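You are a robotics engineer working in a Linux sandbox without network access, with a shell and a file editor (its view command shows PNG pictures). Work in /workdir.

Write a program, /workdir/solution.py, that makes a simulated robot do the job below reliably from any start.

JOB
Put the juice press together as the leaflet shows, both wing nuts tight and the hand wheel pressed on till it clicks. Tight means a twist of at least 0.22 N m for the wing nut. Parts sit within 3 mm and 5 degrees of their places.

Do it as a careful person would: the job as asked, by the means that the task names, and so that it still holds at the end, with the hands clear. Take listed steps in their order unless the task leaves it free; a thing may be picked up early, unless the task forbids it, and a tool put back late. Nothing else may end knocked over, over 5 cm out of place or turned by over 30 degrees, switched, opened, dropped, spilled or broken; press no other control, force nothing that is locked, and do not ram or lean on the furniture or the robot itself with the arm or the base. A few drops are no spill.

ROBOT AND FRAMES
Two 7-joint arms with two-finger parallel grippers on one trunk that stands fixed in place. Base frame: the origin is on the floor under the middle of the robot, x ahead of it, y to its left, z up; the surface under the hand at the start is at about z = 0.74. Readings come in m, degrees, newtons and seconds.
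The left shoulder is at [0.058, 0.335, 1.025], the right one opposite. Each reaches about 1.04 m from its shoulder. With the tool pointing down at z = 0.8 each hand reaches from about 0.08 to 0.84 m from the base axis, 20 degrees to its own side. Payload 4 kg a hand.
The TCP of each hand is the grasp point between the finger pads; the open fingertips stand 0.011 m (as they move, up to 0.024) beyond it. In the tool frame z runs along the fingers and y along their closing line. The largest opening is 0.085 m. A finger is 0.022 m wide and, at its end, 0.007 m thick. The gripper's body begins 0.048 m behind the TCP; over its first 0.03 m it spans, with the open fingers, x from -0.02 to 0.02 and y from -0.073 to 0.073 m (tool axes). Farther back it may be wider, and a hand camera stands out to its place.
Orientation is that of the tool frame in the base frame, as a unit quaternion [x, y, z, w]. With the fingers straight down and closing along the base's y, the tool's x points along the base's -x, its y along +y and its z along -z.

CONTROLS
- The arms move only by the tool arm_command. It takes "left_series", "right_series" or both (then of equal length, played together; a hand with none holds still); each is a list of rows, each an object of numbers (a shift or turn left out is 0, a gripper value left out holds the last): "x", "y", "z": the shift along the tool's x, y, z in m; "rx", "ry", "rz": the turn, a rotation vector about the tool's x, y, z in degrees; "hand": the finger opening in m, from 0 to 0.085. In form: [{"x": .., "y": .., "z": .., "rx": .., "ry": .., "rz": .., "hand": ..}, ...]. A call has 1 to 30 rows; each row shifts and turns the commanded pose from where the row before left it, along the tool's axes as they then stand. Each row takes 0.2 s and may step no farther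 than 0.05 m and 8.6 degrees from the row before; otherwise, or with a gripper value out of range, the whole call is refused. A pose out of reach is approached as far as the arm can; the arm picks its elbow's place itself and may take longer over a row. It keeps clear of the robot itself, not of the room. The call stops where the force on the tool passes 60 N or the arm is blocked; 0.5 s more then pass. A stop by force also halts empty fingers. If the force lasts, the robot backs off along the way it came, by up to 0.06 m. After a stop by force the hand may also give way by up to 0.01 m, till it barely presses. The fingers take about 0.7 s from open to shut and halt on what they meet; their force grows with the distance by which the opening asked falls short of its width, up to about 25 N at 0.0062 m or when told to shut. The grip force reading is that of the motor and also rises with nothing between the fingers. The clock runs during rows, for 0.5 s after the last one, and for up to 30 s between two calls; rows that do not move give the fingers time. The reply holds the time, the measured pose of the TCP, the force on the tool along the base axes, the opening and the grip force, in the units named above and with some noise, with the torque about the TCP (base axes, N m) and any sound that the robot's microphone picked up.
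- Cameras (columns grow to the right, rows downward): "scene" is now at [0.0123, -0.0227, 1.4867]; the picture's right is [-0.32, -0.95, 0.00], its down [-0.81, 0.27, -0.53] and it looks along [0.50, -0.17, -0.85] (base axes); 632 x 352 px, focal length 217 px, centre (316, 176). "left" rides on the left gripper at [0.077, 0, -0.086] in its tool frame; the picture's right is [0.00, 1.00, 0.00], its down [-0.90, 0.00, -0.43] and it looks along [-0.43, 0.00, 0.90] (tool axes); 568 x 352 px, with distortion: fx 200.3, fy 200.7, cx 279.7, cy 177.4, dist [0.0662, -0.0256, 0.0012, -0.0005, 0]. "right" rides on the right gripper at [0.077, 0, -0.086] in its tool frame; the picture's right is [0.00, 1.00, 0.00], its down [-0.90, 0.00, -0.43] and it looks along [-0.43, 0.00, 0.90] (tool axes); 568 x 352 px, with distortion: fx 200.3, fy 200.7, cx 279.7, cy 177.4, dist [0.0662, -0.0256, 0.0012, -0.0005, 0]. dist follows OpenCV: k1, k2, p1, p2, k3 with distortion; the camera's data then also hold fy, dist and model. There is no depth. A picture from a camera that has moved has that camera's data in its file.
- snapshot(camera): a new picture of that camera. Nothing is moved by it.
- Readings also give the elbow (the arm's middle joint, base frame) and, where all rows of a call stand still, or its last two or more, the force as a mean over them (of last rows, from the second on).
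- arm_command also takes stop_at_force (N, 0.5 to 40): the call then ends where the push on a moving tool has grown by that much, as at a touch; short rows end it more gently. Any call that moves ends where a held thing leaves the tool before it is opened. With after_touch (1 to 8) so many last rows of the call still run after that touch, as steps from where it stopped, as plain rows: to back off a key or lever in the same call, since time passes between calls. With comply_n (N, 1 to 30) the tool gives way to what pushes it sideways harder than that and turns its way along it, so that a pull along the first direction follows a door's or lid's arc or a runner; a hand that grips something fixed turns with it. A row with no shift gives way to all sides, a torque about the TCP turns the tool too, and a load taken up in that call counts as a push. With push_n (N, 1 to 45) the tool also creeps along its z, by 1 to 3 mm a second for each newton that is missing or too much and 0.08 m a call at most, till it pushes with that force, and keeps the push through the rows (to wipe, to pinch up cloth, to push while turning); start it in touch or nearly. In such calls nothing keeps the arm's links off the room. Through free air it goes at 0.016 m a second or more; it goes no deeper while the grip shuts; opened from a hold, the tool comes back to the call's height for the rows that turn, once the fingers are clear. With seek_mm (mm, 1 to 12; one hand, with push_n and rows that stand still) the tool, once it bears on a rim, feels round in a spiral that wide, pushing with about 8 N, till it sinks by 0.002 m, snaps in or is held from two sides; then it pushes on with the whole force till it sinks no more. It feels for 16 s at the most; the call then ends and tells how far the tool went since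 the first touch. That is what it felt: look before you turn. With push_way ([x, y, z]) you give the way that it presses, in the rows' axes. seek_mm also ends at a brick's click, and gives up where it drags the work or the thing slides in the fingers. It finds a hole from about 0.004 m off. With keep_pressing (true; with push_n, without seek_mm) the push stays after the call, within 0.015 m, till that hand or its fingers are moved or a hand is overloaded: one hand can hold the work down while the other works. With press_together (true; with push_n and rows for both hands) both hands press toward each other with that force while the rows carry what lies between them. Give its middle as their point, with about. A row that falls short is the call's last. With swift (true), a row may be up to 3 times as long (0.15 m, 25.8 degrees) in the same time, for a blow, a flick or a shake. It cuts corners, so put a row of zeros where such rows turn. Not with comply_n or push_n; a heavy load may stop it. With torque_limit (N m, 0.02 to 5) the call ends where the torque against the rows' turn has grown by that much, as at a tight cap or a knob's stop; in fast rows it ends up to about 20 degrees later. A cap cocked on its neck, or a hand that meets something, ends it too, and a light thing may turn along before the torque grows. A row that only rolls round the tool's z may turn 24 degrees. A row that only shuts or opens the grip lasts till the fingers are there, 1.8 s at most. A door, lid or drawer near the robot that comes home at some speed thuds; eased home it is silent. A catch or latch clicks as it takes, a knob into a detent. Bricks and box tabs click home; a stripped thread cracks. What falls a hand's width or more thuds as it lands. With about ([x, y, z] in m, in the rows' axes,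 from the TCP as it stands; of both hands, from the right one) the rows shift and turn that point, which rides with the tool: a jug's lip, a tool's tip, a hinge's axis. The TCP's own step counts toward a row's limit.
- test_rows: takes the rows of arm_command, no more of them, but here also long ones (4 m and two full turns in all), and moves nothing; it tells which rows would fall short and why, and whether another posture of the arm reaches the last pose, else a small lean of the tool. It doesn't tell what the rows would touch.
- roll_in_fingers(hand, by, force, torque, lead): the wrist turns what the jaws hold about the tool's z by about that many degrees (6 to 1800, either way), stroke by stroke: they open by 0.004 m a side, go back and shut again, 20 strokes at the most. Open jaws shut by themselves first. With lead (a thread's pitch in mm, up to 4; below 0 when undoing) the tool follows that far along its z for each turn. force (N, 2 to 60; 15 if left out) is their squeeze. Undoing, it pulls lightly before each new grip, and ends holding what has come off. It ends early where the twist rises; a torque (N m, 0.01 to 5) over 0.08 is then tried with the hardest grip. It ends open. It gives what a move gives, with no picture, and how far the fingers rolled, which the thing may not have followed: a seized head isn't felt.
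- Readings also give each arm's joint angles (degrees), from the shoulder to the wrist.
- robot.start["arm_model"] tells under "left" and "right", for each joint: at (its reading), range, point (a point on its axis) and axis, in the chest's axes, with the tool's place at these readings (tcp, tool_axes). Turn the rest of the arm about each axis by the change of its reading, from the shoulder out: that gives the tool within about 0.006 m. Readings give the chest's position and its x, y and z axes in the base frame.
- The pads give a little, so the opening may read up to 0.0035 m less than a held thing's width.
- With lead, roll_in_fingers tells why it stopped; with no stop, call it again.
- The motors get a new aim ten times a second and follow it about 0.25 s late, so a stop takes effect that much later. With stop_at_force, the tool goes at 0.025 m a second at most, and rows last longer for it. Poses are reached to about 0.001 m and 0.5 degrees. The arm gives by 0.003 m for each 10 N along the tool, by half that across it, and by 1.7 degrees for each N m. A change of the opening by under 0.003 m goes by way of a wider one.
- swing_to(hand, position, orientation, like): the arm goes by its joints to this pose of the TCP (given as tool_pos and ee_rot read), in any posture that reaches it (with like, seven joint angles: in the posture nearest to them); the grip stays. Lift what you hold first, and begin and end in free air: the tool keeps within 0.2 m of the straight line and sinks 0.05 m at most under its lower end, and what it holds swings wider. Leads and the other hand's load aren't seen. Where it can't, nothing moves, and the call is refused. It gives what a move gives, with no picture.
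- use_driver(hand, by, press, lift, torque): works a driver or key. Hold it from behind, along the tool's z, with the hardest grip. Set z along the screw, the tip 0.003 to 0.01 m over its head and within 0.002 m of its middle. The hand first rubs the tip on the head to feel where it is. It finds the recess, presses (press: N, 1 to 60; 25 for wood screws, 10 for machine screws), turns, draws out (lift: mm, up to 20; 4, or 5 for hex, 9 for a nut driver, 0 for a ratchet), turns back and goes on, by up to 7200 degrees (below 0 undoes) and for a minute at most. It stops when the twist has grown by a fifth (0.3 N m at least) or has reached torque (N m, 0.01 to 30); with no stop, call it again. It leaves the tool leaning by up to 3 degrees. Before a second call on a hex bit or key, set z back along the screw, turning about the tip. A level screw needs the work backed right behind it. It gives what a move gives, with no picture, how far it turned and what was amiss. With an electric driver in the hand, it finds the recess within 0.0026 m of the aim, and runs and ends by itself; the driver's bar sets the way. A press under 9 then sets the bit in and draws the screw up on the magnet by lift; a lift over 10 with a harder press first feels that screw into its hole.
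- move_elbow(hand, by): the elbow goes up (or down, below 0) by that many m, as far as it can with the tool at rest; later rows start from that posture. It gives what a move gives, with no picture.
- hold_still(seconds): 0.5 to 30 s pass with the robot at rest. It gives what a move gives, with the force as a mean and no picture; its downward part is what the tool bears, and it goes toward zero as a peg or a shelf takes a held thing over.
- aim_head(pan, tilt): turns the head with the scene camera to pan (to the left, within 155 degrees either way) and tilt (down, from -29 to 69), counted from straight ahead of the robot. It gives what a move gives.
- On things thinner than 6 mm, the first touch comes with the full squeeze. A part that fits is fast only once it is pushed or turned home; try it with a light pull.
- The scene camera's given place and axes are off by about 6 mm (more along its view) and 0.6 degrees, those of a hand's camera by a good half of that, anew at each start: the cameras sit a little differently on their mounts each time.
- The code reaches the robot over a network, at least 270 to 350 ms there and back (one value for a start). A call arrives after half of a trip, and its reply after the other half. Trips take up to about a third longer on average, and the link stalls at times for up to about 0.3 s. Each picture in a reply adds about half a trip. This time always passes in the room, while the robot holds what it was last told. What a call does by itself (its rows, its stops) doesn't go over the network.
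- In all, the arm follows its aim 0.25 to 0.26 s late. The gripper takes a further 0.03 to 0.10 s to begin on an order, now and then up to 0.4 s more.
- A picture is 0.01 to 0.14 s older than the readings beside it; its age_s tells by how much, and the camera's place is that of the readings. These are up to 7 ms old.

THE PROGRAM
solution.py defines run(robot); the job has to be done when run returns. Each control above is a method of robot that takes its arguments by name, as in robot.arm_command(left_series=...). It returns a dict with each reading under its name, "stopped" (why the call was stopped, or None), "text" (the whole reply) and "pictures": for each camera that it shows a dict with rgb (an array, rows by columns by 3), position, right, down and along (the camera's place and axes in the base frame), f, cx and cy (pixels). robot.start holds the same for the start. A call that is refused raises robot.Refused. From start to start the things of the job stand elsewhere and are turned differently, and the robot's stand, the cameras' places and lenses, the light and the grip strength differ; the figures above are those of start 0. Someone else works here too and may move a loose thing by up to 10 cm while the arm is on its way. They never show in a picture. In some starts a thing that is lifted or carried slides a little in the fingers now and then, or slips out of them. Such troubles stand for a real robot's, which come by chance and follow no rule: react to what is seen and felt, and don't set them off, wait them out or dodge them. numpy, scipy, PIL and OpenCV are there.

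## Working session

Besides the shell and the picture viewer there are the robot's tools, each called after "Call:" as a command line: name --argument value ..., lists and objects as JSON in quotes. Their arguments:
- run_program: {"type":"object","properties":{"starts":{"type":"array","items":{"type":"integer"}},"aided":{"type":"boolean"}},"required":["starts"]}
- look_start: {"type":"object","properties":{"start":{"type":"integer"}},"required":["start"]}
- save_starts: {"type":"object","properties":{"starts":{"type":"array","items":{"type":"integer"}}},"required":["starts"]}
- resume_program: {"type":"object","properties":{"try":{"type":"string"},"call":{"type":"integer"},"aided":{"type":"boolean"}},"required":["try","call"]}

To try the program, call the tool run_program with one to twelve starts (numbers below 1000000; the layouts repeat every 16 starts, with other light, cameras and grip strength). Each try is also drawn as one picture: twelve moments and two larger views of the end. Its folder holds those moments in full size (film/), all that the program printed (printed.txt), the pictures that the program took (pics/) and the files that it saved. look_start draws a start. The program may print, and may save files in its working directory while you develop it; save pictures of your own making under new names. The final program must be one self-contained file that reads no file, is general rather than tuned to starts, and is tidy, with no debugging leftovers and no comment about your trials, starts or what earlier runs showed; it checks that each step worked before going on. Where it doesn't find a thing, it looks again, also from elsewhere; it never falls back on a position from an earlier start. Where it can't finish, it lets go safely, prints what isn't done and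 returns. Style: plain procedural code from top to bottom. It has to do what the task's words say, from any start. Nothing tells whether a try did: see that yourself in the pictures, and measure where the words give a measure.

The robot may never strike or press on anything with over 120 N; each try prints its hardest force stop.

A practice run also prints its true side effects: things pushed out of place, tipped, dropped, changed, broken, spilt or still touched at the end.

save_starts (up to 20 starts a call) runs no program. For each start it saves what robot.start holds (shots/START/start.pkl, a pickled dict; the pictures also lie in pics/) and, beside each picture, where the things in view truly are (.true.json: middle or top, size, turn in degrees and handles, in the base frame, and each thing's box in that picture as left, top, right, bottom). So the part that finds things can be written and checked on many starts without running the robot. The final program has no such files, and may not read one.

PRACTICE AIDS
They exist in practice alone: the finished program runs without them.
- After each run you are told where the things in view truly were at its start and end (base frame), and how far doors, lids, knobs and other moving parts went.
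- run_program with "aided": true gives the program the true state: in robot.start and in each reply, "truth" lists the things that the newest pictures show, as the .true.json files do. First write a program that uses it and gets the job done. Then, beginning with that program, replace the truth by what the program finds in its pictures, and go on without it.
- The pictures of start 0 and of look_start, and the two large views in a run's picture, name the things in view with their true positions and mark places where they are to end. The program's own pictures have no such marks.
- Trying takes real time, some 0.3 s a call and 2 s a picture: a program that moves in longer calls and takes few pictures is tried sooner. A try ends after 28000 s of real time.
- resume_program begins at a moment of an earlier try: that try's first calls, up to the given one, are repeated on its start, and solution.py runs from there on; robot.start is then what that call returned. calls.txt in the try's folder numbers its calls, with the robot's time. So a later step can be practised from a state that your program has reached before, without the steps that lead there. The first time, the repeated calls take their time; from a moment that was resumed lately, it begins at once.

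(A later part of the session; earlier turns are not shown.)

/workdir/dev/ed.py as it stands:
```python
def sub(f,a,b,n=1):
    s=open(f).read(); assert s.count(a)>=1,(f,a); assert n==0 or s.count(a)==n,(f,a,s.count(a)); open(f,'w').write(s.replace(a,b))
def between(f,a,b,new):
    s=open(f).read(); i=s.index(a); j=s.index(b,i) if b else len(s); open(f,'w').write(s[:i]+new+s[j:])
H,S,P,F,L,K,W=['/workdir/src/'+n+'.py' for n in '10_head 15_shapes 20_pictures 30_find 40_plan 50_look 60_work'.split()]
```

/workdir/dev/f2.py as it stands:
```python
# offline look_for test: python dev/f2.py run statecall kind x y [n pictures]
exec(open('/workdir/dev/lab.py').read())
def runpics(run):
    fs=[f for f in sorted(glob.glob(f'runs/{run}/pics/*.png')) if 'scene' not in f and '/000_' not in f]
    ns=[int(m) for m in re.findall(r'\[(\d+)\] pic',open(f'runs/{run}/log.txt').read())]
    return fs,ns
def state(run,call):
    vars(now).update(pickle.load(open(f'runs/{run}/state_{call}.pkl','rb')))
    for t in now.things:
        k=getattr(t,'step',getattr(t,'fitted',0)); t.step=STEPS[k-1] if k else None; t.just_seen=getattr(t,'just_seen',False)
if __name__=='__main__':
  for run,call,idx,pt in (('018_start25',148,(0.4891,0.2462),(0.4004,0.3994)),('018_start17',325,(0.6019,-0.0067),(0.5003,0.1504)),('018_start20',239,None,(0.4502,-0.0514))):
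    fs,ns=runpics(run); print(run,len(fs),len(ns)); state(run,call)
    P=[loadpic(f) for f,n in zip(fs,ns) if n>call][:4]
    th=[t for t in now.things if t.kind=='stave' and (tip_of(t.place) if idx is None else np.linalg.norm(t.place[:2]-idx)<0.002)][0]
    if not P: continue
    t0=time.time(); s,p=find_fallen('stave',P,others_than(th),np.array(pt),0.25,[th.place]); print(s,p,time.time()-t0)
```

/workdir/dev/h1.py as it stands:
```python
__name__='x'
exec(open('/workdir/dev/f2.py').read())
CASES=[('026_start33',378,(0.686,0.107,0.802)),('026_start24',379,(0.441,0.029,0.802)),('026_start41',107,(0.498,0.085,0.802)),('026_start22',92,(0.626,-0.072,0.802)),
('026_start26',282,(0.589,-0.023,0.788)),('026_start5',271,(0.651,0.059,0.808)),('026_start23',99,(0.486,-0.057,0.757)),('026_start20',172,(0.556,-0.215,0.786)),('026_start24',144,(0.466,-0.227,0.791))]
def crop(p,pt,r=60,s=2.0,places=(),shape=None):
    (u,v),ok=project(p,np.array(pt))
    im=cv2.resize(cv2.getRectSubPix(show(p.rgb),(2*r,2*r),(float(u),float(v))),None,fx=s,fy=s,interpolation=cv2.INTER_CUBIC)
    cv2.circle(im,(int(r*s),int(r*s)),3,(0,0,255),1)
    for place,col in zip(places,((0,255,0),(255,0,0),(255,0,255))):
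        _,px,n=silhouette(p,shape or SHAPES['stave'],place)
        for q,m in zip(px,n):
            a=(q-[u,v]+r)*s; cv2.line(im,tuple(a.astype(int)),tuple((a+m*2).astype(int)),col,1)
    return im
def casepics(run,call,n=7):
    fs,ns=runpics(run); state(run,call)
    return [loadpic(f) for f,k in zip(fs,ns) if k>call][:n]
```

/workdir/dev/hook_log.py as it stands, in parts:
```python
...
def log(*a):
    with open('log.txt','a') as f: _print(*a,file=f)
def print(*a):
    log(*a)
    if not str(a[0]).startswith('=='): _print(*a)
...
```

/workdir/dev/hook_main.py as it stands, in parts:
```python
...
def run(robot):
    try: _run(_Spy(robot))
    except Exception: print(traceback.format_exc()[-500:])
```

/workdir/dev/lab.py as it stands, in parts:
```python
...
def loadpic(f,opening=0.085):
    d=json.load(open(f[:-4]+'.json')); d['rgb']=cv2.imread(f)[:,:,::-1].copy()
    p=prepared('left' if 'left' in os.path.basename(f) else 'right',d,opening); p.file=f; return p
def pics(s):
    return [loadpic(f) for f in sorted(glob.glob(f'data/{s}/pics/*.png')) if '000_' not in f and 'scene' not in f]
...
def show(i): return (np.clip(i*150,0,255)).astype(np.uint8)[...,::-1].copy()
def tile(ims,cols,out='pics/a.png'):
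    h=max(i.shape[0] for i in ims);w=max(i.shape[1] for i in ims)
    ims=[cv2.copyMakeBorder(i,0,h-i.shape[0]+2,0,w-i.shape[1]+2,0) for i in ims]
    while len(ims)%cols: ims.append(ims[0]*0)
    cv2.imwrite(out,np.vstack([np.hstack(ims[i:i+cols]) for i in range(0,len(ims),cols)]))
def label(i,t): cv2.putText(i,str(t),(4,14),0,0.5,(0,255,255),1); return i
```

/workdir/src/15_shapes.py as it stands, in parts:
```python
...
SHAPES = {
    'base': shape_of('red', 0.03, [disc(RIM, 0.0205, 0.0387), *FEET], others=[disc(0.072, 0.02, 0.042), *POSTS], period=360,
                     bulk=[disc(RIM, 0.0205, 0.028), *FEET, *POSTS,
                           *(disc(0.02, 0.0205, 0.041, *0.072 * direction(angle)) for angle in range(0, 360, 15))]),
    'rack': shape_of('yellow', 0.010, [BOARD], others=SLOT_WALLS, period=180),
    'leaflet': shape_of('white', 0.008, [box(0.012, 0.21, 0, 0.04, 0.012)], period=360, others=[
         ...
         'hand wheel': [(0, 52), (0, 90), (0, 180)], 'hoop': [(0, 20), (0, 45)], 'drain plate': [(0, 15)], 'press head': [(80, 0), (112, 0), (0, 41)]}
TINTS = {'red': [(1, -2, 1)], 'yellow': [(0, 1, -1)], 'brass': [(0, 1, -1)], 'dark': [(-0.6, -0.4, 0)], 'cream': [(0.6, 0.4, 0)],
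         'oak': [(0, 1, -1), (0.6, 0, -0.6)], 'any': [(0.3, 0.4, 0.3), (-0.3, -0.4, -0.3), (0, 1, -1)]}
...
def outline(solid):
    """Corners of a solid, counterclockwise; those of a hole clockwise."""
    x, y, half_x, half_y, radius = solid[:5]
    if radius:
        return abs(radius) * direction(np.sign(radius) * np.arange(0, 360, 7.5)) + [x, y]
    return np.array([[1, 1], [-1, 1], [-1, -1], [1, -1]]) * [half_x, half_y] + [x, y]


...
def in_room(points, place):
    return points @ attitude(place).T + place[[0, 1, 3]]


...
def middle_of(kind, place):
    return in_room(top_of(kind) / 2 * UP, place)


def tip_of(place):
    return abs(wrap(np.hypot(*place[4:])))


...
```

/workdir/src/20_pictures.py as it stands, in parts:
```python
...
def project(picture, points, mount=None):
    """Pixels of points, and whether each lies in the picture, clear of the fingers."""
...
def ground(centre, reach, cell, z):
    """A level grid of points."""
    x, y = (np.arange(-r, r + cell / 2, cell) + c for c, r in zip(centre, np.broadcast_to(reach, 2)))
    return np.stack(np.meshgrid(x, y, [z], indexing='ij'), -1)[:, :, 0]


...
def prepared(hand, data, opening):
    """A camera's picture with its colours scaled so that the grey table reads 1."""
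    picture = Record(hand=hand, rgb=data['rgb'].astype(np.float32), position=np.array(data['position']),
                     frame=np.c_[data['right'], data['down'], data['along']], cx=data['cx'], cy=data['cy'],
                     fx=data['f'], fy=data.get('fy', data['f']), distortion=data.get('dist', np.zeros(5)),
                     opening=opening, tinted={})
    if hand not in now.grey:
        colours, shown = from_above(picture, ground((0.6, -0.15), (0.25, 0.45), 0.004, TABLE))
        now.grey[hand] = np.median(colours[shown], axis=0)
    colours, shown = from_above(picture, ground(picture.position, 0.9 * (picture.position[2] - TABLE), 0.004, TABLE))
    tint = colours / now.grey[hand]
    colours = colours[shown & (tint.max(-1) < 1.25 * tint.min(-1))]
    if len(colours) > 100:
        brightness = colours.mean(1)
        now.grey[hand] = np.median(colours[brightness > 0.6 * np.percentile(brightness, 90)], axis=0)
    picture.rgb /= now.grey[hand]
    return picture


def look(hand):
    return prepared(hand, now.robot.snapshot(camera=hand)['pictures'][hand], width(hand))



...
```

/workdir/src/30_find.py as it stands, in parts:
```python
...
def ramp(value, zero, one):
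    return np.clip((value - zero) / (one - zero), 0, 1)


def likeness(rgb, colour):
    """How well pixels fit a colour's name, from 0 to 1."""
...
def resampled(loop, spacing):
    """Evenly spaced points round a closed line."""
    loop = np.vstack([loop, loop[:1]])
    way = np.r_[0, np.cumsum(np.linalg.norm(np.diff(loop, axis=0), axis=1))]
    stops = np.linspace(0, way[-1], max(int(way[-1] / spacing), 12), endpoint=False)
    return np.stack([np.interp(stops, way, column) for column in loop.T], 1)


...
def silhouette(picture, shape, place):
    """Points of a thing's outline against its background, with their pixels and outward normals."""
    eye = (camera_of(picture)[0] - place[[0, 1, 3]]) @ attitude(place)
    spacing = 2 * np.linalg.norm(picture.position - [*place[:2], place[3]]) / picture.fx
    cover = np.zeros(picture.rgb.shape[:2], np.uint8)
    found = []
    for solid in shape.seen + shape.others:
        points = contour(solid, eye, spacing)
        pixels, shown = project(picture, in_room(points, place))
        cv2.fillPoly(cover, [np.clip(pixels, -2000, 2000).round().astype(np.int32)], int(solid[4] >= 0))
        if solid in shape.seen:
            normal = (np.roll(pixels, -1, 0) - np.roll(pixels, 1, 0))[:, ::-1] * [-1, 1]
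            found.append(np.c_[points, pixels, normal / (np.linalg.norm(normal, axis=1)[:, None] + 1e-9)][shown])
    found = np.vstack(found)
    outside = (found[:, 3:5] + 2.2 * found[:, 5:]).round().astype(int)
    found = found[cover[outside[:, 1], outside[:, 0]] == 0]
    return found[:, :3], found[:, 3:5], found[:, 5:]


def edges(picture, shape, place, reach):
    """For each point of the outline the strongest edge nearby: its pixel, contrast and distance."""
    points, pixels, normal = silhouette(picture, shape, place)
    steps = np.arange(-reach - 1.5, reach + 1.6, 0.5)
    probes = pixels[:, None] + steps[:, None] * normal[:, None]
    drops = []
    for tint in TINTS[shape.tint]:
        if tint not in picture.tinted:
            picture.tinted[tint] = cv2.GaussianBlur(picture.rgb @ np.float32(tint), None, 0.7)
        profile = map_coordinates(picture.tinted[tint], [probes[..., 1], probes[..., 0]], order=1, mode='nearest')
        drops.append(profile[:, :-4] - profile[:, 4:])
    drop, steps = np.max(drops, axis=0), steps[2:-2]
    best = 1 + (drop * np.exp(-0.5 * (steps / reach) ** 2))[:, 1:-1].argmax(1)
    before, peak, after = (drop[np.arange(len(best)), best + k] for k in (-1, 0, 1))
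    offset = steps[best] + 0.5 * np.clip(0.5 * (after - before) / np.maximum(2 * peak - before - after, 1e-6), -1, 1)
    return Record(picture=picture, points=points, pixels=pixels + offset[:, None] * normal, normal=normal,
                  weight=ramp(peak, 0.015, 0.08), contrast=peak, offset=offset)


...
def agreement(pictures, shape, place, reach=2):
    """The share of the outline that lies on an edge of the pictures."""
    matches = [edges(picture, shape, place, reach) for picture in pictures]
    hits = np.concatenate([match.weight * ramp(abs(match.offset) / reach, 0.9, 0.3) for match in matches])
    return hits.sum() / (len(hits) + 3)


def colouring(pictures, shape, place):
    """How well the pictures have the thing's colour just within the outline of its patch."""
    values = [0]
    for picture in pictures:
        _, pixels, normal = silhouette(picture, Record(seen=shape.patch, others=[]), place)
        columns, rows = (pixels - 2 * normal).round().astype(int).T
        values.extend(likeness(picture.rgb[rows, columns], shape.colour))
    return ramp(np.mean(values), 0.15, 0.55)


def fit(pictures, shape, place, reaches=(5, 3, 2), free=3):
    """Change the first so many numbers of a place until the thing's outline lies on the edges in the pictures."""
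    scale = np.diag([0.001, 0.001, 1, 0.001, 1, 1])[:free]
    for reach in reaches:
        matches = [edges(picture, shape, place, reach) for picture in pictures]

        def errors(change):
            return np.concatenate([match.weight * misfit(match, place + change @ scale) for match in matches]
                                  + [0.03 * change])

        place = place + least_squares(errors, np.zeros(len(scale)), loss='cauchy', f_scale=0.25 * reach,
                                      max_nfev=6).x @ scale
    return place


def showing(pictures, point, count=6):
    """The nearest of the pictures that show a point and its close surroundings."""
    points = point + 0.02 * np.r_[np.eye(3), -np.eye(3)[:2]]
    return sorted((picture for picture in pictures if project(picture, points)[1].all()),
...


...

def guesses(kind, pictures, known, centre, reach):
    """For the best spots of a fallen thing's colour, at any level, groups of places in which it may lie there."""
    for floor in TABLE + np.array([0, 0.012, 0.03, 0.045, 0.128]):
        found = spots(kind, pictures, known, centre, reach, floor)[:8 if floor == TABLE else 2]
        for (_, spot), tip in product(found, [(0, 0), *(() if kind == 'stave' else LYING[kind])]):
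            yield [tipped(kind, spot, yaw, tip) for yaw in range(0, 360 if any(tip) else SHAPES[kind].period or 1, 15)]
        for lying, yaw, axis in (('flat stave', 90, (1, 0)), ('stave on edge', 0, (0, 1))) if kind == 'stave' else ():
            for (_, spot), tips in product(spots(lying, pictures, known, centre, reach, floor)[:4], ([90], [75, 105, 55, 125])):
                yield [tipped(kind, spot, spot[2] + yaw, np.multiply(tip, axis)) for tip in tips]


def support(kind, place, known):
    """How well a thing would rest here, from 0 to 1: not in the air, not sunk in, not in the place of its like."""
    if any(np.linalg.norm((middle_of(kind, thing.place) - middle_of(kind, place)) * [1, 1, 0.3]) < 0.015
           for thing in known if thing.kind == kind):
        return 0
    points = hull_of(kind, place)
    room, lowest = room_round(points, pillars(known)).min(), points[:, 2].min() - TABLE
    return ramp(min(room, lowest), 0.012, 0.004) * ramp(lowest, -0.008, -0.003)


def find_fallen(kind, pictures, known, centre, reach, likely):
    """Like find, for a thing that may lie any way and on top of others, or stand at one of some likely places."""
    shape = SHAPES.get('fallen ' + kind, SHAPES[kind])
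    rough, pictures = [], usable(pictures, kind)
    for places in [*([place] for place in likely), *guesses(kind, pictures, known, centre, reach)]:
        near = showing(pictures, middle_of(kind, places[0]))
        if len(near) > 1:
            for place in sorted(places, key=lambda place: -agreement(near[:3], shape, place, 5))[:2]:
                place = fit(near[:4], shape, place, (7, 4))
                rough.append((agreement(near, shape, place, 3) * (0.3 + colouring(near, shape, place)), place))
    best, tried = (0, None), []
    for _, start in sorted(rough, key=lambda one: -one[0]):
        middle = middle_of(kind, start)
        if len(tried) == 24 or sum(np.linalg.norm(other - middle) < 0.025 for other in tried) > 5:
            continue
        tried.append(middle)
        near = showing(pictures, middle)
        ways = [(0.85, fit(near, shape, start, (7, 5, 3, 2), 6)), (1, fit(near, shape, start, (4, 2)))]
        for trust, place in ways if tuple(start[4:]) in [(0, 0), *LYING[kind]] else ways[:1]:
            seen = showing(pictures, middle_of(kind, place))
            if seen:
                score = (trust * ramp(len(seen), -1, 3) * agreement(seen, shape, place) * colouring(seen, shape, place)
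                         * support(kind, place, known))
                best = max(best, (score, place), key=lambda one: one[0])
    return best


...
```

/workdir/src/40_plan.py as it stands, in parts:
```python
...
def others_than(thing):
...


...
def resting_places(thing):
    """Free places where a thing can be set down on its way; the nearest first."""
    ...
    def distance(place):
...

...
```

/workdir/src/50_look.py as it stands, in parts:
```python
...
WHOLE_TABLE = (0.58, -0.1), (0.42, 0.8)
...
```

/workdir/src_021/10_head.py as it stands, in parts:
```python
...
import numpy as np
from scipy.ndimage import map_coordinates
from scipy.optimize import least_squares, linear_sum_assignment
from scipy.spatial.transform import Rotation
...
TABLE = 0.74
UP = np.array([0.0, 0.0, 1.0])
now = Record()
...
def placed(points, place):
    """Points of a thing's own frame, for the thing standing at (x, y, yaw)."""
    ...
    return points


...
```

View /workdir/pics/a.png

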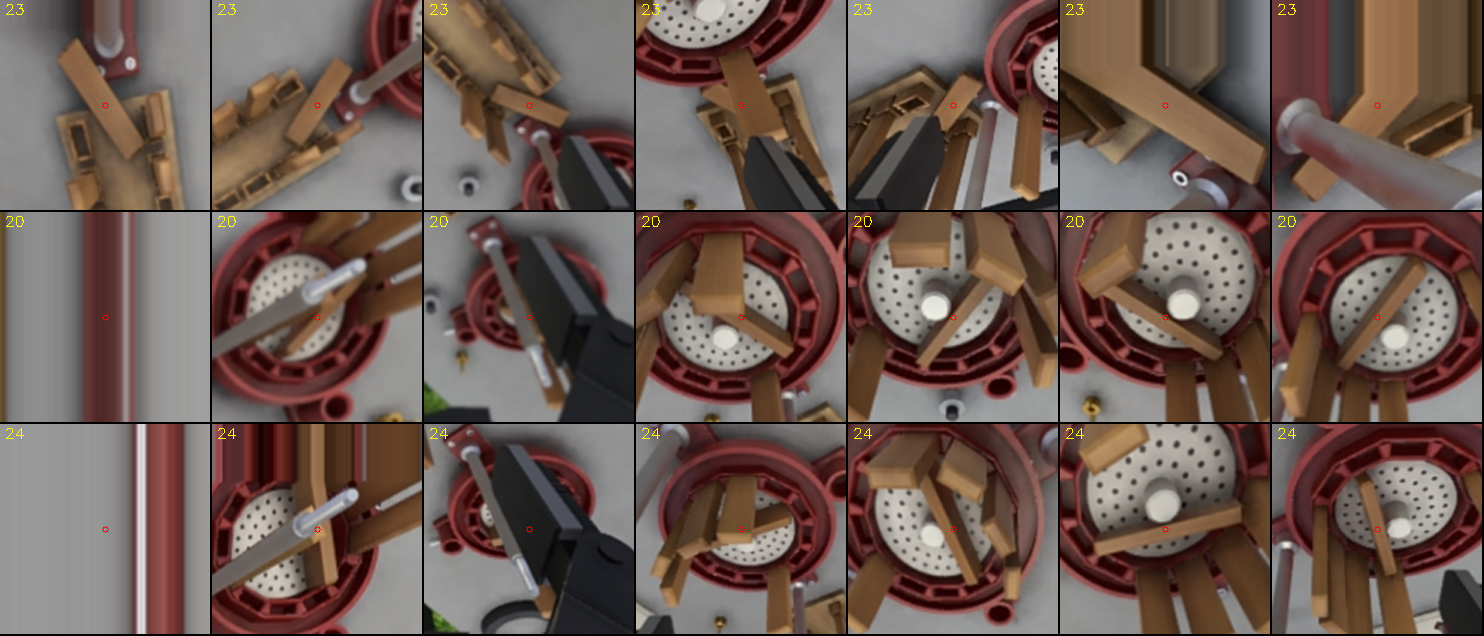

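```bash
cd /workdir; cp -r src src_026; cat > /tmp/e.py <<'E'
exec(open('/workdir/dev/ed.py').read())
sub(P,"""                     opening=opening, tinted={})
""","""                     opening=opening, tinted={})
    picture.heights, picture.alike = np.zeros((2, *picture.rgb.shape[:2]), np.float32)
""")
sub(P,"""def look(hand):""",'''def at(image, pixels):
    """An image's values at pixels."""
    columns, rows = np.moveaxis(np.clip(pixels.round(), 0, np.subtract(image.shape[1::-1], 1)).astype(int), -1, 0)
    return image[rows, columns]


def visible(picture, points):
    """Like project, but points behind the things that are marked in the picture don't show."""
    pixels, shown = project(picture, points)
    return pixels, shown & (at(picture.heights, pixels) < points[..., 2] + 0.005)


def mark(pictures, known, kind):
    """Note at each pixel the height of the known thing that shows there, and whether its colour may be like that of
    this kind of thing. So may that of the leaflet, and of all beyond the table."""
    colour = SHAPES[kind].colour
    alike = ('white', *(WOODEN if colour in WOODEN else [colour]))
    border = np.insert(resampled(now.table, 0.03), 2, TABLE, 1)
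    layers = [(TABLE, False, np.linspace(border, border.mean(0), 15).reshape(-1, 3))]
    for thing in known:
        for solid in SHAPES[thing.kind].bulk:
            levels = np.linspace(*solid[5:], int((solid[6] - solid[5]) / 0.012) + 2)
            loop = np.vstack([outline(solid), resampled(outline(solid), 0.02)])
            for pair in zip(levels, levels[1:]):
                points = in_room(np.vstack([np.insert(loop, 2, z, 1) for z in pair]), thing.place)
                layers.append((points[:, 2].mean(), SHAPES[thing.kind].colour in alike, points))
    for picture in pictures:
        picture.heights[:], picture.alike[:] = 0, 1
        for height, is_alike, points in sorted(layers, key=lambda layer: layer[0]):
            pixels = project(picture, points)[0]
            pixels = pixels[abs(pixels).max(1) < 1500].round().astype(np.int32)
            for image, value in ((picture.heights, height), (picture.alike, is_alike)) if len(pixels) else ():
                cv2.fillConvexPoly(image, cv2.convexHull(pixels), float(value))
        picture.alike = cv2.dilate(picture.alike, np.ones((5, 5)))


def look(hand):''')
sub(S,"TINTS = {","WOODEN = ('oak', 'yellow', 'brass')\nTINTS = {")
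sub(F,"pixels, shown = project(picture, in_room(points, place))\n        cv2","pixels, shown = visible(picture, in_room(points, place))\n        cv2")
sub(F,"""    outside = (found[:, 3:5] + 2.2 * found[:, 5:]).round().astype(int)
    found = found[cover[outside[:, 1], outside[:, 0]] == 0]
""","""    found = found[at(cover, found[:, 3:5] + 2.2 * found[:, 5:]) == 0]
""")
sub(F,"""    drops = []
    for tint in TINTS[shape.tint]:
""","""    on_its_like = at(picture.alike, pixels + 3 * normal)[:, None]
    drops = []
    for tint in TINTS[shape.tint] + (TINTS['any'][:2] if on_its_like.any() else []):
""")
sub(F,"drops.append(profile[:, :-4] - profile[:, 4:])","drops.append((profile[:, :-4] - profile[:, 4:]) * (tint in TINTS[shape.tint] or on_its_like))")
sub(F,'''"""For each point of the outline the strongest edge nearby: its pixel, contrast and distance."""''','''"""For each point of the outline the strongest edge nearby: its pixel, weight and distance.
    Against a thing of like colour any change of brightness counts."""''')
sub(F,"weight=ramp(peak, 0.015, 0.08), contrast=peak, offset=offset","weight=ramp(peak, 0.015, 0.08), offset=offset")
between(F,"def colouring(","def fit(",'''def colouring(pictures, shape, place):
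    """How well the pictures have the thing's colour just within the outline of its patch, also where no known thing
    accounts for it."""
    values = [(0, 0)]
    for picture in pictures:
        _, pixels, normal = silhouette(picture, Record(seen=shape.patch, others=[]), place)
        inside = pixels - 2 * normal
        like = likeness(at(picture.rgb, inside), shape.colour)
        values.extend(zip(like, like * (1 - at(picture.alike, inside))))
    share, fresh_share = np.mean(values, axis=0)
    return ramp(share, 0.15, 0.55) * ramp(fresh_share, -0.15, 0.15)


''')
sub(F,"def guesses(",'''def wooden_bars(pictures, centre, reach):
    """Groups of places in which a stave would fill space that the pictures show as wood of no known thing."""
    cell = 0.005
    grid = np.stack([ground(centre, reach, cell, z) for z in TABLE + np.arange(-0.007, 0.17, cell)], 2)
    votes = np.zeros(grid.shape[:3])
    for picture in pictures:
        pixels, shown = visible(picture, grid)
        wood = likeness(picture.rgb, 'oak')
        votes += shown * at(wood * (2 - picture.alike) - 1, pixels)
    votes[..., :2] = -len(pictures)
    smooth = gaussian_filter(np.maximum(votes, -1), 0.8)
    peaks = (smooth == maximum_filter(smooth, 5)) & (smooth > 0.5)
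    tips = np.array([tip for tip in product(range(-90, 91, 9), repeat=2) if np.hypot(*tip) < 95])
    lengthwise = Rotation.from_rotvec(np.pad(tips, ((0, 0), (0, 1))), degrees=True).apply(UP)
    bars = []
    for seed in grid[peaks][smooth[peaks].argsort()[::-1][:30]]:
        points = seed + np.arange(-0.095, 0.096, cell)[:, None, None] * lengthwise
        along = map_coordinates(votes, np.moveaxis(points - grid[0, 0, 0], -1, 0) / cell, order=1, cval=-len(pictures))
        sums = np.array([along[first:first + 20].sum(0) for first in range(20)])
        first, index = np.unravel_index(sums.argmax(), sums.shape)
        bars.append((sums.max(), points[first, index] - cell / 2 * lengthwise[index], tips[index]))
    for _, foot, tip in sorted(bars, key=lambda bar: -bar[0])[:10]:
        yield [np.array([*foot[:2], yaw, foot[2], *placed(tip, (0, 0, -yaw))]) for yaw in range(0, 180, 15)]


def guesses(''')
sub(H,"from scipy.ndimage import map_coordinates","from scipy.ndimage import gaussian_filter, map_coordinates, maximum_filter")
sub(H,"least_squares, linear_sum_assignment","least_squares")
sub(F,"""    for places in [*([place] for place in likely), *guesses(kind, pictures, known, centre, reach)]:
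""","""    mark(pictures, known, kind)
    groups = [*(guesses(kind, pictures, known, centre, reach) if OLD or kind != 'stave' else ()), *(wooden_bars(pictures, centre, reach) if kind == 'stave' else ())]
    for places in [[place] for place in likely] + groups:
""")
sub(F,"def support(","OLD = 0\ndef support(")
E
python /tmp/e.py; grep -n linear_sum src/*.py
cat > dev/h3.py <<'E'
# all stave searches of drop runs, offline
exec(open('/workdir/dev/h1.py').read())
def events(run):
    out=[]; cur=None
    for l in open(f'runs/{run}/log.txt'):
        n=lambda s:[float(x) for x in re.findall(r'-?\d+\.?\d*(?:e-?\d+)?',s)]
        if l.startswith('look_for'): v=n(l.split(' t')[1]); cur=Record(run=run,kind=l[9:].split(' [')[0],call=int(l.split('[')[1].split(']')[0]),point=np.array(v[1:4]),true=[],pics=[],found=None); out.append(cur)
        elif cur and '] pic' in l: cur.pics.append(int(l.split('[')[1].split(']')[0]))
        elif cur and '# found' in l: cur.found=np.array(n(l))
        elif cur and '# TRUE' in l: v=n(l.split('TRUE')[1]); cur.true.append(v[:3]); cur.err=np.array(v[-3:])/1000
        elif '# plan' in l or l.startswith('=='): cur=None
    return [e for e in out if e.true]
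def setup(e):
    fs,ns=runpics(e.run); state(e.run,e.call)
    P=[loadpic(f) for f,k in zip(fs,ns) if k in e.pics]
    # the sought thing: the loose one of this kind whose place is nearest to the last plan's
    L=[l for l in open(f'runs/{e.run}/log.txt').read().split(f'look_for {e.kind} [{e.call}]')[0].split('\n') if '# plan' in l][-1]
    fr=np.array([float(x) for x in L.split('from [')[1].split(']')[0].split()])
    th=min((t for t in now.things if t.kind==e.kind),key=lambda t:np.linalg.norm(t.place[:2]-fr[:2]))
    return th,P
def one(e):
    th,P=setup(e); nr=3 if P[0].position[2]>1.05 else 0
    t0=time.time(); likely=resting_places(th)+[th.place] if e.kind=='stave' else [th.place]
    res=[]
    for Q,c,r in ((P[:nr+4],e.point[:2],0.25),(P,*WHOLE_TABLE))[:1+(len(P)>nr+4)]:
        s,p=find_fallen(e.kind,Q,others_than(th),c,r,likely)
        res.append((len(Q),s,p,999 if p is None else min(np.linalg.norm(middle_of(e.kind,p)-t) for t in e.true)*1000))
    return e,res,time.time()-t0
if sys.argv[0].endswith('h3.py'):
    from multiprocessing import get_context
    E=[e for r in sorted(glob.glob(f'runs/{sys.argv[1]}*')) for e in events(r[5:])]
    if len(sys.argv)>2: E=[e for e in E if f'{e.run.split("start")[1]}:{e.call}' in sys.argv[2:]]
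    def job(i):
        e,res,dt=one(E[i]); return f'{e.run.split("start")[1]}:{e.call} z{(e.true[-1][2]-TABLE)*1000:.0f} '+' | '.join(f'n{n} s{s:.2f} tip{0 if p is None else tip_of(p):.0f} e{err:.1f}' for n,s,p,err in res)+f' {dt:.0f}s'+(' BAD' if res[-1][3]>3 else '')
    import types; m=sys.modules['x']=types.ModuleType('x'); m.job=job
    with get_context('fork').Pool(2) as pool:
        for r in pool.imap(job,range(len(E))): print(r,flush=True)
E
export OMP_NUM_THREADS=1; time python dev/h3.py 026 33:378 24:379 41:107 22:92 26:282 5:271 23:99 20:172 20:121 24:144 33:38 33:74
```

```text
Traceback (most recent call last):
  File "/workdir/dev/h3.py", line 31, in <module>
    E=[e for r in sorted(glob.glob(f'runs/{sys.argv[1]}*')) for e in events(r[5:])]
                                                                     ~~~~~~^^^^^^^
  File "/workdir/dev/h3.py", line 8, in events
    elif cur and '] pic' in l: cur.pics.append(int(l.split('[')[1].split(']')[0]))
                                               ~~~^^^^^^^^^^^^^^^^^^^^^^^^^^^^^^^
ValueError: invalid literal for int() with base 10: ' 0.4525  0.0505 59.5933  0.74    0.      0.    '

real	0m0.327s
user	0m0.275s
sys	0m0.047s
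```

```bash
cd /workdir; sed -i "s/elif cur and '\] pic' in l/elif cur and '] pic ' in l/" dev/h3.py; sed -i "s/re.findall(r'\\\\\[(\\\\d+)\\\\\] pic'/re.findall(r'\\\\[(\\\\d+)\\\\] pic '/" dev/f2.py; grep -n "pic" dev/f2.py | head -4; export OMP_NUM_THREADS=1; time python dev/h3.py 026 33:378 24:379 41:107 22:92 26:282 5:271 23:99 20:172 20:121 24:144 33:38 33:74
```

```text
1:# offline look_for test: python dev/f2.py run statecall kind x y [n pictures]
3:def runpics(run):
4:    fs=[f for f in sorted(glob.glob(f'runs/{run}/pics/*.png')) if 'scene' not in f and '/000_' not in f]
5:    ns=[int(m) for m in re.findall(r'\[(\d+)\] pic ',open(f'runs/{run}/log.txt').read())]
20:121 z47 n7 s0.75 tip90 e1.9 | n19 s0.77 tip90 e2.1 7s
20:172 z46 n7 s0.64 tip90 e1.4 | n31 s0.64 tip90 e1.4 10s
22:92 z62 n7 s0.21 tip0 e92.1 | n31 s0.32 tip0 e1.8 9s
23:99 z17 n7 s0.41 tip46 e30.2 | n31 s0.75 tip90 e3.0 9s BAD
24:144 z51 n7 s0.65 tip85 e2.2 | n19 s0.68 tip86 e2.0 8s
24:379 z62 n7 s0.68 tip8 e1.7 | n19 s0.68 tip8 e1.7 8s
26:282 z62 n7 s0.54 tip19 e4.1 | n19 s0.71 tip19 e1.8 6s
33:38 z12 n7 s0.67 tip89 e1.8 | n11 s0.66 tip90 e1.3 5s
33:74 z50 n7 s0.79 tip0 e0.8 2s
33:378 z62 n7 s0.74 tip0 e2.1 | n19 s0.64 tip0 e0.7 8s
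41:107 z62 n7 s0.62 tip0 e0.9 | n23 s0.69 tip0 e0.6 7s
5:271 z68 n7 s0.21 tip0 e8.9 | n31 s0.44 tip16 e1.5 9s
real	0m51.701s
user	1m29.629s
sys	0m2.371s
```

```bash
cd /workdir; export OMP_NUM_THREADS=1; time python dev/h3.py 026 > /tmp/o1.txt; sed 's/ [0-9]*s\( BAD\)\?$/\1/' /tmp/o1.txt | paste - - | column -t -s$'\t' | cut -c1-170
```

```text
multiprocessing.pool.RemoteTraceback: 
"""
Traceback (most recent call last):
  File "/workdir/dev/h3.py", line 34, in job
    e,res,dt=one(E[i]); return f'{e.run.split("start")[1]}:{e.call} z{(e.true[-1][2]-TABLE)*1000:.0f} '+' | '.join(f'n{n} s{s:.2f} tip{0 if p is None else tip_of(p):.0f} e{err:.1f}' for n,s,p,err in res)+f' {dt:.0f}s'+(' BAD' if res[-1][3]>3 else '')
             ~~~^^^^^^
  File "/workdir/dev/h3.py", line 22, in one
    th,P=setup(e); nr=3 if P[0].position[2]>1.05 else 0
                           ~^^^
IndexError: list index out of range
"""

The above exception was the direct cause of the following exception:

Traceback (most recent call last):
  File "/workdir/dev/h3.py", line 37, in <module>
    for r in pool.imap(job,range(len(E))): print(r,flush=True)
             ~~~~~~~~~^^^^^^^^^^^^^^^^^^^
IndexError: list index out of range

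real	2m1.605s
user	3m53.569s
sys	0m5.577s
bash: column: command not found
```

```bash
cd /workdir; sed -i 's/return \[e for e in out if e.true\]/return [e for e in out if e.true and len(e.pics)>3]/' dev/h3.py; export OMP_NUM_THREADS=1; time python dev/h3.py 026 > /tmp/o1.txt; sed 's/ [0-9]*s\( BAD\)\?$/\1/' /tmp/o1.txt | paste - - - | cut -c1-220
```

```text
19:49 z62 n7 s0.75 tip91 e2.4 | n11 s0.78 tip91 e2.8	19:84 z62 n7 s0.87 tip0 e0.9	19:123 z62 n7 s0.76 tip82 e1.4 | n11 s0.75 tip82 e1.0
19:161 z62 n7 s0.79 tip90 e1.9	19:191 z62 n7 s0.90 tip0 e1.4	19:232 z12 n7 s0.75 tip90 e0.6
19:263 z50 n7 s0.92 tip0 e0.8	19:300 z45 n7 s0.76 tip90 e2.3	19:331 z50 n7 s0.88 tip0 e0.6
19:373 z62 n7 s0.43 tip55 e4.2 | n27 s0.37 tip56 e20.7 BAD	19:445 z62 n7 s0.75 tip90 e2.0	19:469 z62 n7 s0.84 tip0 e1.2
20:4 z58 n4 s0.77 tip0 e1.0 | n8 s0.80 tip0 e1.1	20:121 z47 n7 s0.75 tip90 e1.9 | n19 s0.77 tip90 e2.1	20:172 z46 n7 s0.64 tip90 e1.4 | n31 s0.64 tip90 e1.4
20:250 z46 n7 s0.59 tip89 e3.6 | n19 s0.62 tip89 e2.0	20:295 z46 n7 s0.56 tip90 e3.6 | n19 s0.64 tip90 e1.7	20:343 z46 n7 s0.58 tip89 e2.3 | n19 s0.61 tip89 e2.6
20:390 z46 n7 s0.57 tip90 e3.2 | n31 s0.60 tip90 e1.2	20:467 z46 n7 s0.58 tip89 e2.1 | n19 s0.63 tip89 e2.0	20:514 z46 n7 s0.56 tip89 e3.6 | n23 s0.58 tip90 e1.1
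22:92 z62 n7 s0.21 tip0 e92.1 | n31 s0.32 tip0 e1.8	23:99 z17 n7 s0.41 tip46 e30.2 | n31 s0.75 tip90 e3.0 BAD	24:72 z5 n7 s0.79 tip90 e1.7 | n11 s0.75 tip90 e1.7
24:108 z50 n7 s0.87 tip0 e1.0	24:144 z51 n7 s0.65 tip85 e2.2 | n19 s0.68 tip86 e2.0	24:222 z50 n7 s0.78 tip0 e2.1
24:260 z50 n7 s0.83 tip0 e0.7 | n11 s0.84 tip0 e0.7	24:306 z5 n7 s0.68 tip89 e1.7 | n11 s0.74 tip90 e1.9	24:341 z50 n7 s0.90 tip0 e1.1
24:379 z62 n7 s0.68 tip8 e1.7 | n19 s0.68 tip8 e1.7	26:30 z23 n7 s0.78 tip91 e2.4 | n11 s0.78 tip91 e1.9	26:66 z50 n7 s0.65 tip0 e1.1
26:103 z5 n7 s0.68 tip90 e1.5 | n11 s0.76 tip89 e2.3	26:143 z5 n7 s0.76 tip89 e2.3	26:169 z50 n7 s0.64 tip0 e2.1
26:209 z5 n7 s0.75 tip91 e2.6 | n11 s0.73 tip90 e3.0	26:245 z50 n7 s0.80 tip0 e1.1	26:282 z62 n7 s0.54 tip19 e4.1 | n19 s0.71 tip19 e1.8
26:333 z62 n7 s0.69 tip19 e2.0 | n31 s0.44 tip18 e2.4	28:27 z62 n7 s0.77 tip0 e0.5 | n19 s0.81 tip0 e0.7	28:79 z50 n7 s0.85 tip0 e1.5 | n11 s0.81 tip0 e1.6
28:125 z50 n7 s0.83 tip0 e0.8	28:162 z62 n7 s0.84 tip0 e0.3 | n19 s0.84 tip0 e0.3	28:228 z50 n7 s0.69 tip0 e2.0 | n11 s0.73 tip0 e1.8
28:279 z5 n7 s0.63 tip91 e1.8 | n15 s0.73 tip91 e2.9	28:333 z5 n7 s0.77 tip90 e3.6 BAD	28:362 z11 n7 s0.75 tip82 e2.6
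30:64 z26 n7 s0.70 tip64 e2.0 | n11 s0.70 tip64 e1.8	30:103 z50 n7 s0.79 tip0 e1.2	30:143 z5 n7 s0.65 tip89 e2.6 | n11 s0.75 tip90 e2.2
30:180 z50 n7 s0.84 tip0 e1.3	30:217 z5 n7 s0.63 tip90 e1.9 | n11 s0.73 tip90 e1.7	30:260 z5 n7 s0.78 tip90 e1.9 | n11 s0.77 tip90 e1.4
30:297 z50 n7 s0.80 tip0 e1.2	30:337 z23 n7 s0.71 tip69 e1.6 | n11 s0.74 tip68 e1.4	30:374 z50 n7 s0.76 tip0 e1.9
30:408 z23 n7 s0.65 tip67 e2.3 | n11 s0.71 tip68 e1.4	30:445 z50 n7 s0.79 tip0 e1.4	31:61 z12 n7 s0.65 tip90 e2.8 | n23 s0.64 tip90 e1.7
31:123 z50 n7 s0.87 tip0 e1.0	31:151 z5 n7 s0.75 tip90 e1.7	31:177 z50 n7 s0.78 tip0 e1.8
31:217 z5 n7 s0.62 tip88 e1.2 | n11 s0.72 tip90 e1.0	31:257 z50 n7 s0.86 tip0 e0.8	31:294 z12 n7 s0.73 tip89 e1.4 | n11 s0.72 tip90 e1.7
31:328 z50 n7 s0.79 tip0 e1.8	31:365 z12 n7 s0.75 tip90 e1.1 | n11 s0.75 tip90 e1.0	31:404 z50 n7 s0.84 tip0 e1.2
33:38 z12 n7 s0.67 tip89 e1.8 | n11 s0.66 tip90 e1.3	33:74 z50 n7 s0.79 tip0 e0.8	33:112 z50 n7 s0.77 tip0 e1.2 | n11 s0.75 tip0 e1.2
33:157 z5 n7 s0.77 tip90 e4.3 | n11 s0.75 tip90 e2.6	33:191 z50 n7 s0.85 tip0 e0.7	33:227 z45 n7 s0.61 tip97 e3.9 | n11 s0.70 tip84 e0.5
33:263 z50 n7 s0.84 tip0 e1.5	33:302 z49 n7 s0.66 tip89 e1.7 | n11 s0.69 tip90 e0.7	33:336 z50 n7 s0.81 tip0 e1.1
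33:378 z62 n7 s0.74 tip0 e2.1 | n19 s0.64 tip0 e0.7	41:25 z50 n7 s0.74 tip0 e0.5 | n11 s0.66 tip0 e0.8	41:107 z62 n7 s0.62 tip0 e0.9 | n23 s0.69 tip0 e0.6
5:46 z26 n7 s0.80 tip64 e1.3 | n11 s0.81 tip64 e1.2	5:81 z50 n7 s0.84 tip0 e0.8	5:116 z5 n7 s0.73 tip90 e3.0 | n11 s0.78 tip90 e2.9
5:151 z50 n7 s0.90 tip0 e1.2	5:195 z5 n7 s0.75 tip90 e2.1 | n11 s0.80 tip90 e2.1	5:230 z50 n7 s0.91 tip0 e0.8
5:271 z68 n7 s0.21 tip0 e8.9 | n31 s0.44 tip16 e1.5		
real	4m9.253s
user	7m43.158s
sys	0m11.007s
```

```bash
cd /workdir; cat > dev/h4.py <<'E'
exec(open('/workdir/dev/h3.py').read())
ims=[]
for a in sys.argv[2:]:
    st,call=a.split(':')[:2]; e=[e for e in events(f'{sys.argv[1]}_start{st}') if e.call==int(call)][0]
    th,P=setup(e); n=int((a.split(':')+[7])[2]); P=P[:n]
    likely=resting_places(th)+[th.place] if e.kind=='stave' else [th.place]
    s,p=find_fallen(e.kind,P,others_than(th),*((e.point[:2],0.25) if n<=7 else WHOLE_TABLE),likely); m=middle_of(e.kind,p); t=min(e.true,key=lambda t:np.linalg.norm(m-t))
    shape=SHAPES.get('fallen '+e.kind,SHAPES[e.kind]); seen=showing(P,m)
    print(a,round(s,2),p,'err',((m-t)*1000).round(1),e.true,'agr',round(agreement(seen,shape,p),2),'col',round(colouring(seen,shape,p),2),'sup',support(e.kind,p,others_than(th)))
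    for q in (showing(P,np.array(t),7)+P)[:7]:
        q2=Record(**vars(q)); q2.rgb=q.rgb*(1-0.0*q.alike[...,None]); b=cv2.morphologyEx(q.alike,cv2.MORPH_GRADIENT,np.ones((2,2)))>0; q2.rgb[b]=[0,0.6,1.5]
        ims.append(label(crop(q2,t,70,1.5,[p],shape),a))
tile(ims,7)
E
python dev/h4.py 026 19:373:99 5:271:99 22:92:99 26:333:99 33:157 5:116
```

```text
19:373:99 0.37 [ 0.5851  0.0906 72.6177  0.7845 44.279  34.5249] err [12.9  7.2 14.4] [[0.611, 0.098, 0.798], [0.653, 0.123, 0.802]] agr 0.56 col 0.79 sup 1.0
5:271:99 0.44 [ 0.6505  0.0453 82.2644  0.7584 -0.8716 15.622 ] err [ 0.6 -0.2 -1.4] [[0.656, 0.091, 0.803], [0.651, 0.059, 0.808]] agr 0.75 col 0.69 sup 1.0
22:92:99 0.32 [ 0.6257 -0.0711 94.0107  0.7505  0.      0.    ] err [-0.3  0.9 -1.5] [[0.626, -0.072, 0.802]] agr 0.58 col 0.56 sup 1.0
26:333:99 0.44 [  0.5712  -0.0218 110.3286   0.7413  16.7212  -7.2787] err [-2.2  0.4  0.8] [[0.589, -0.023, 0.788], [0.614, -0.031, 0.802]] agr 0.52 col 1.0 sup 1.0
33:157 0.77 [  0.3131   0.023   23.9495   0.7485  81.7625 -36.7763] err [ 0.9 -2.   3.8] [[0.312, -0.025, 0.745]] agr 0.91 col 1.0 sup 1.0
5:116 0.73 [  0.7615  -0.1778 130.3963   0.7476 -81.1669  38.0893] err [ 0.3 -1.   2.9] [[0.713, -0.19, 0.745]] agr 0.86 col 1.0 sup 1.0
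```

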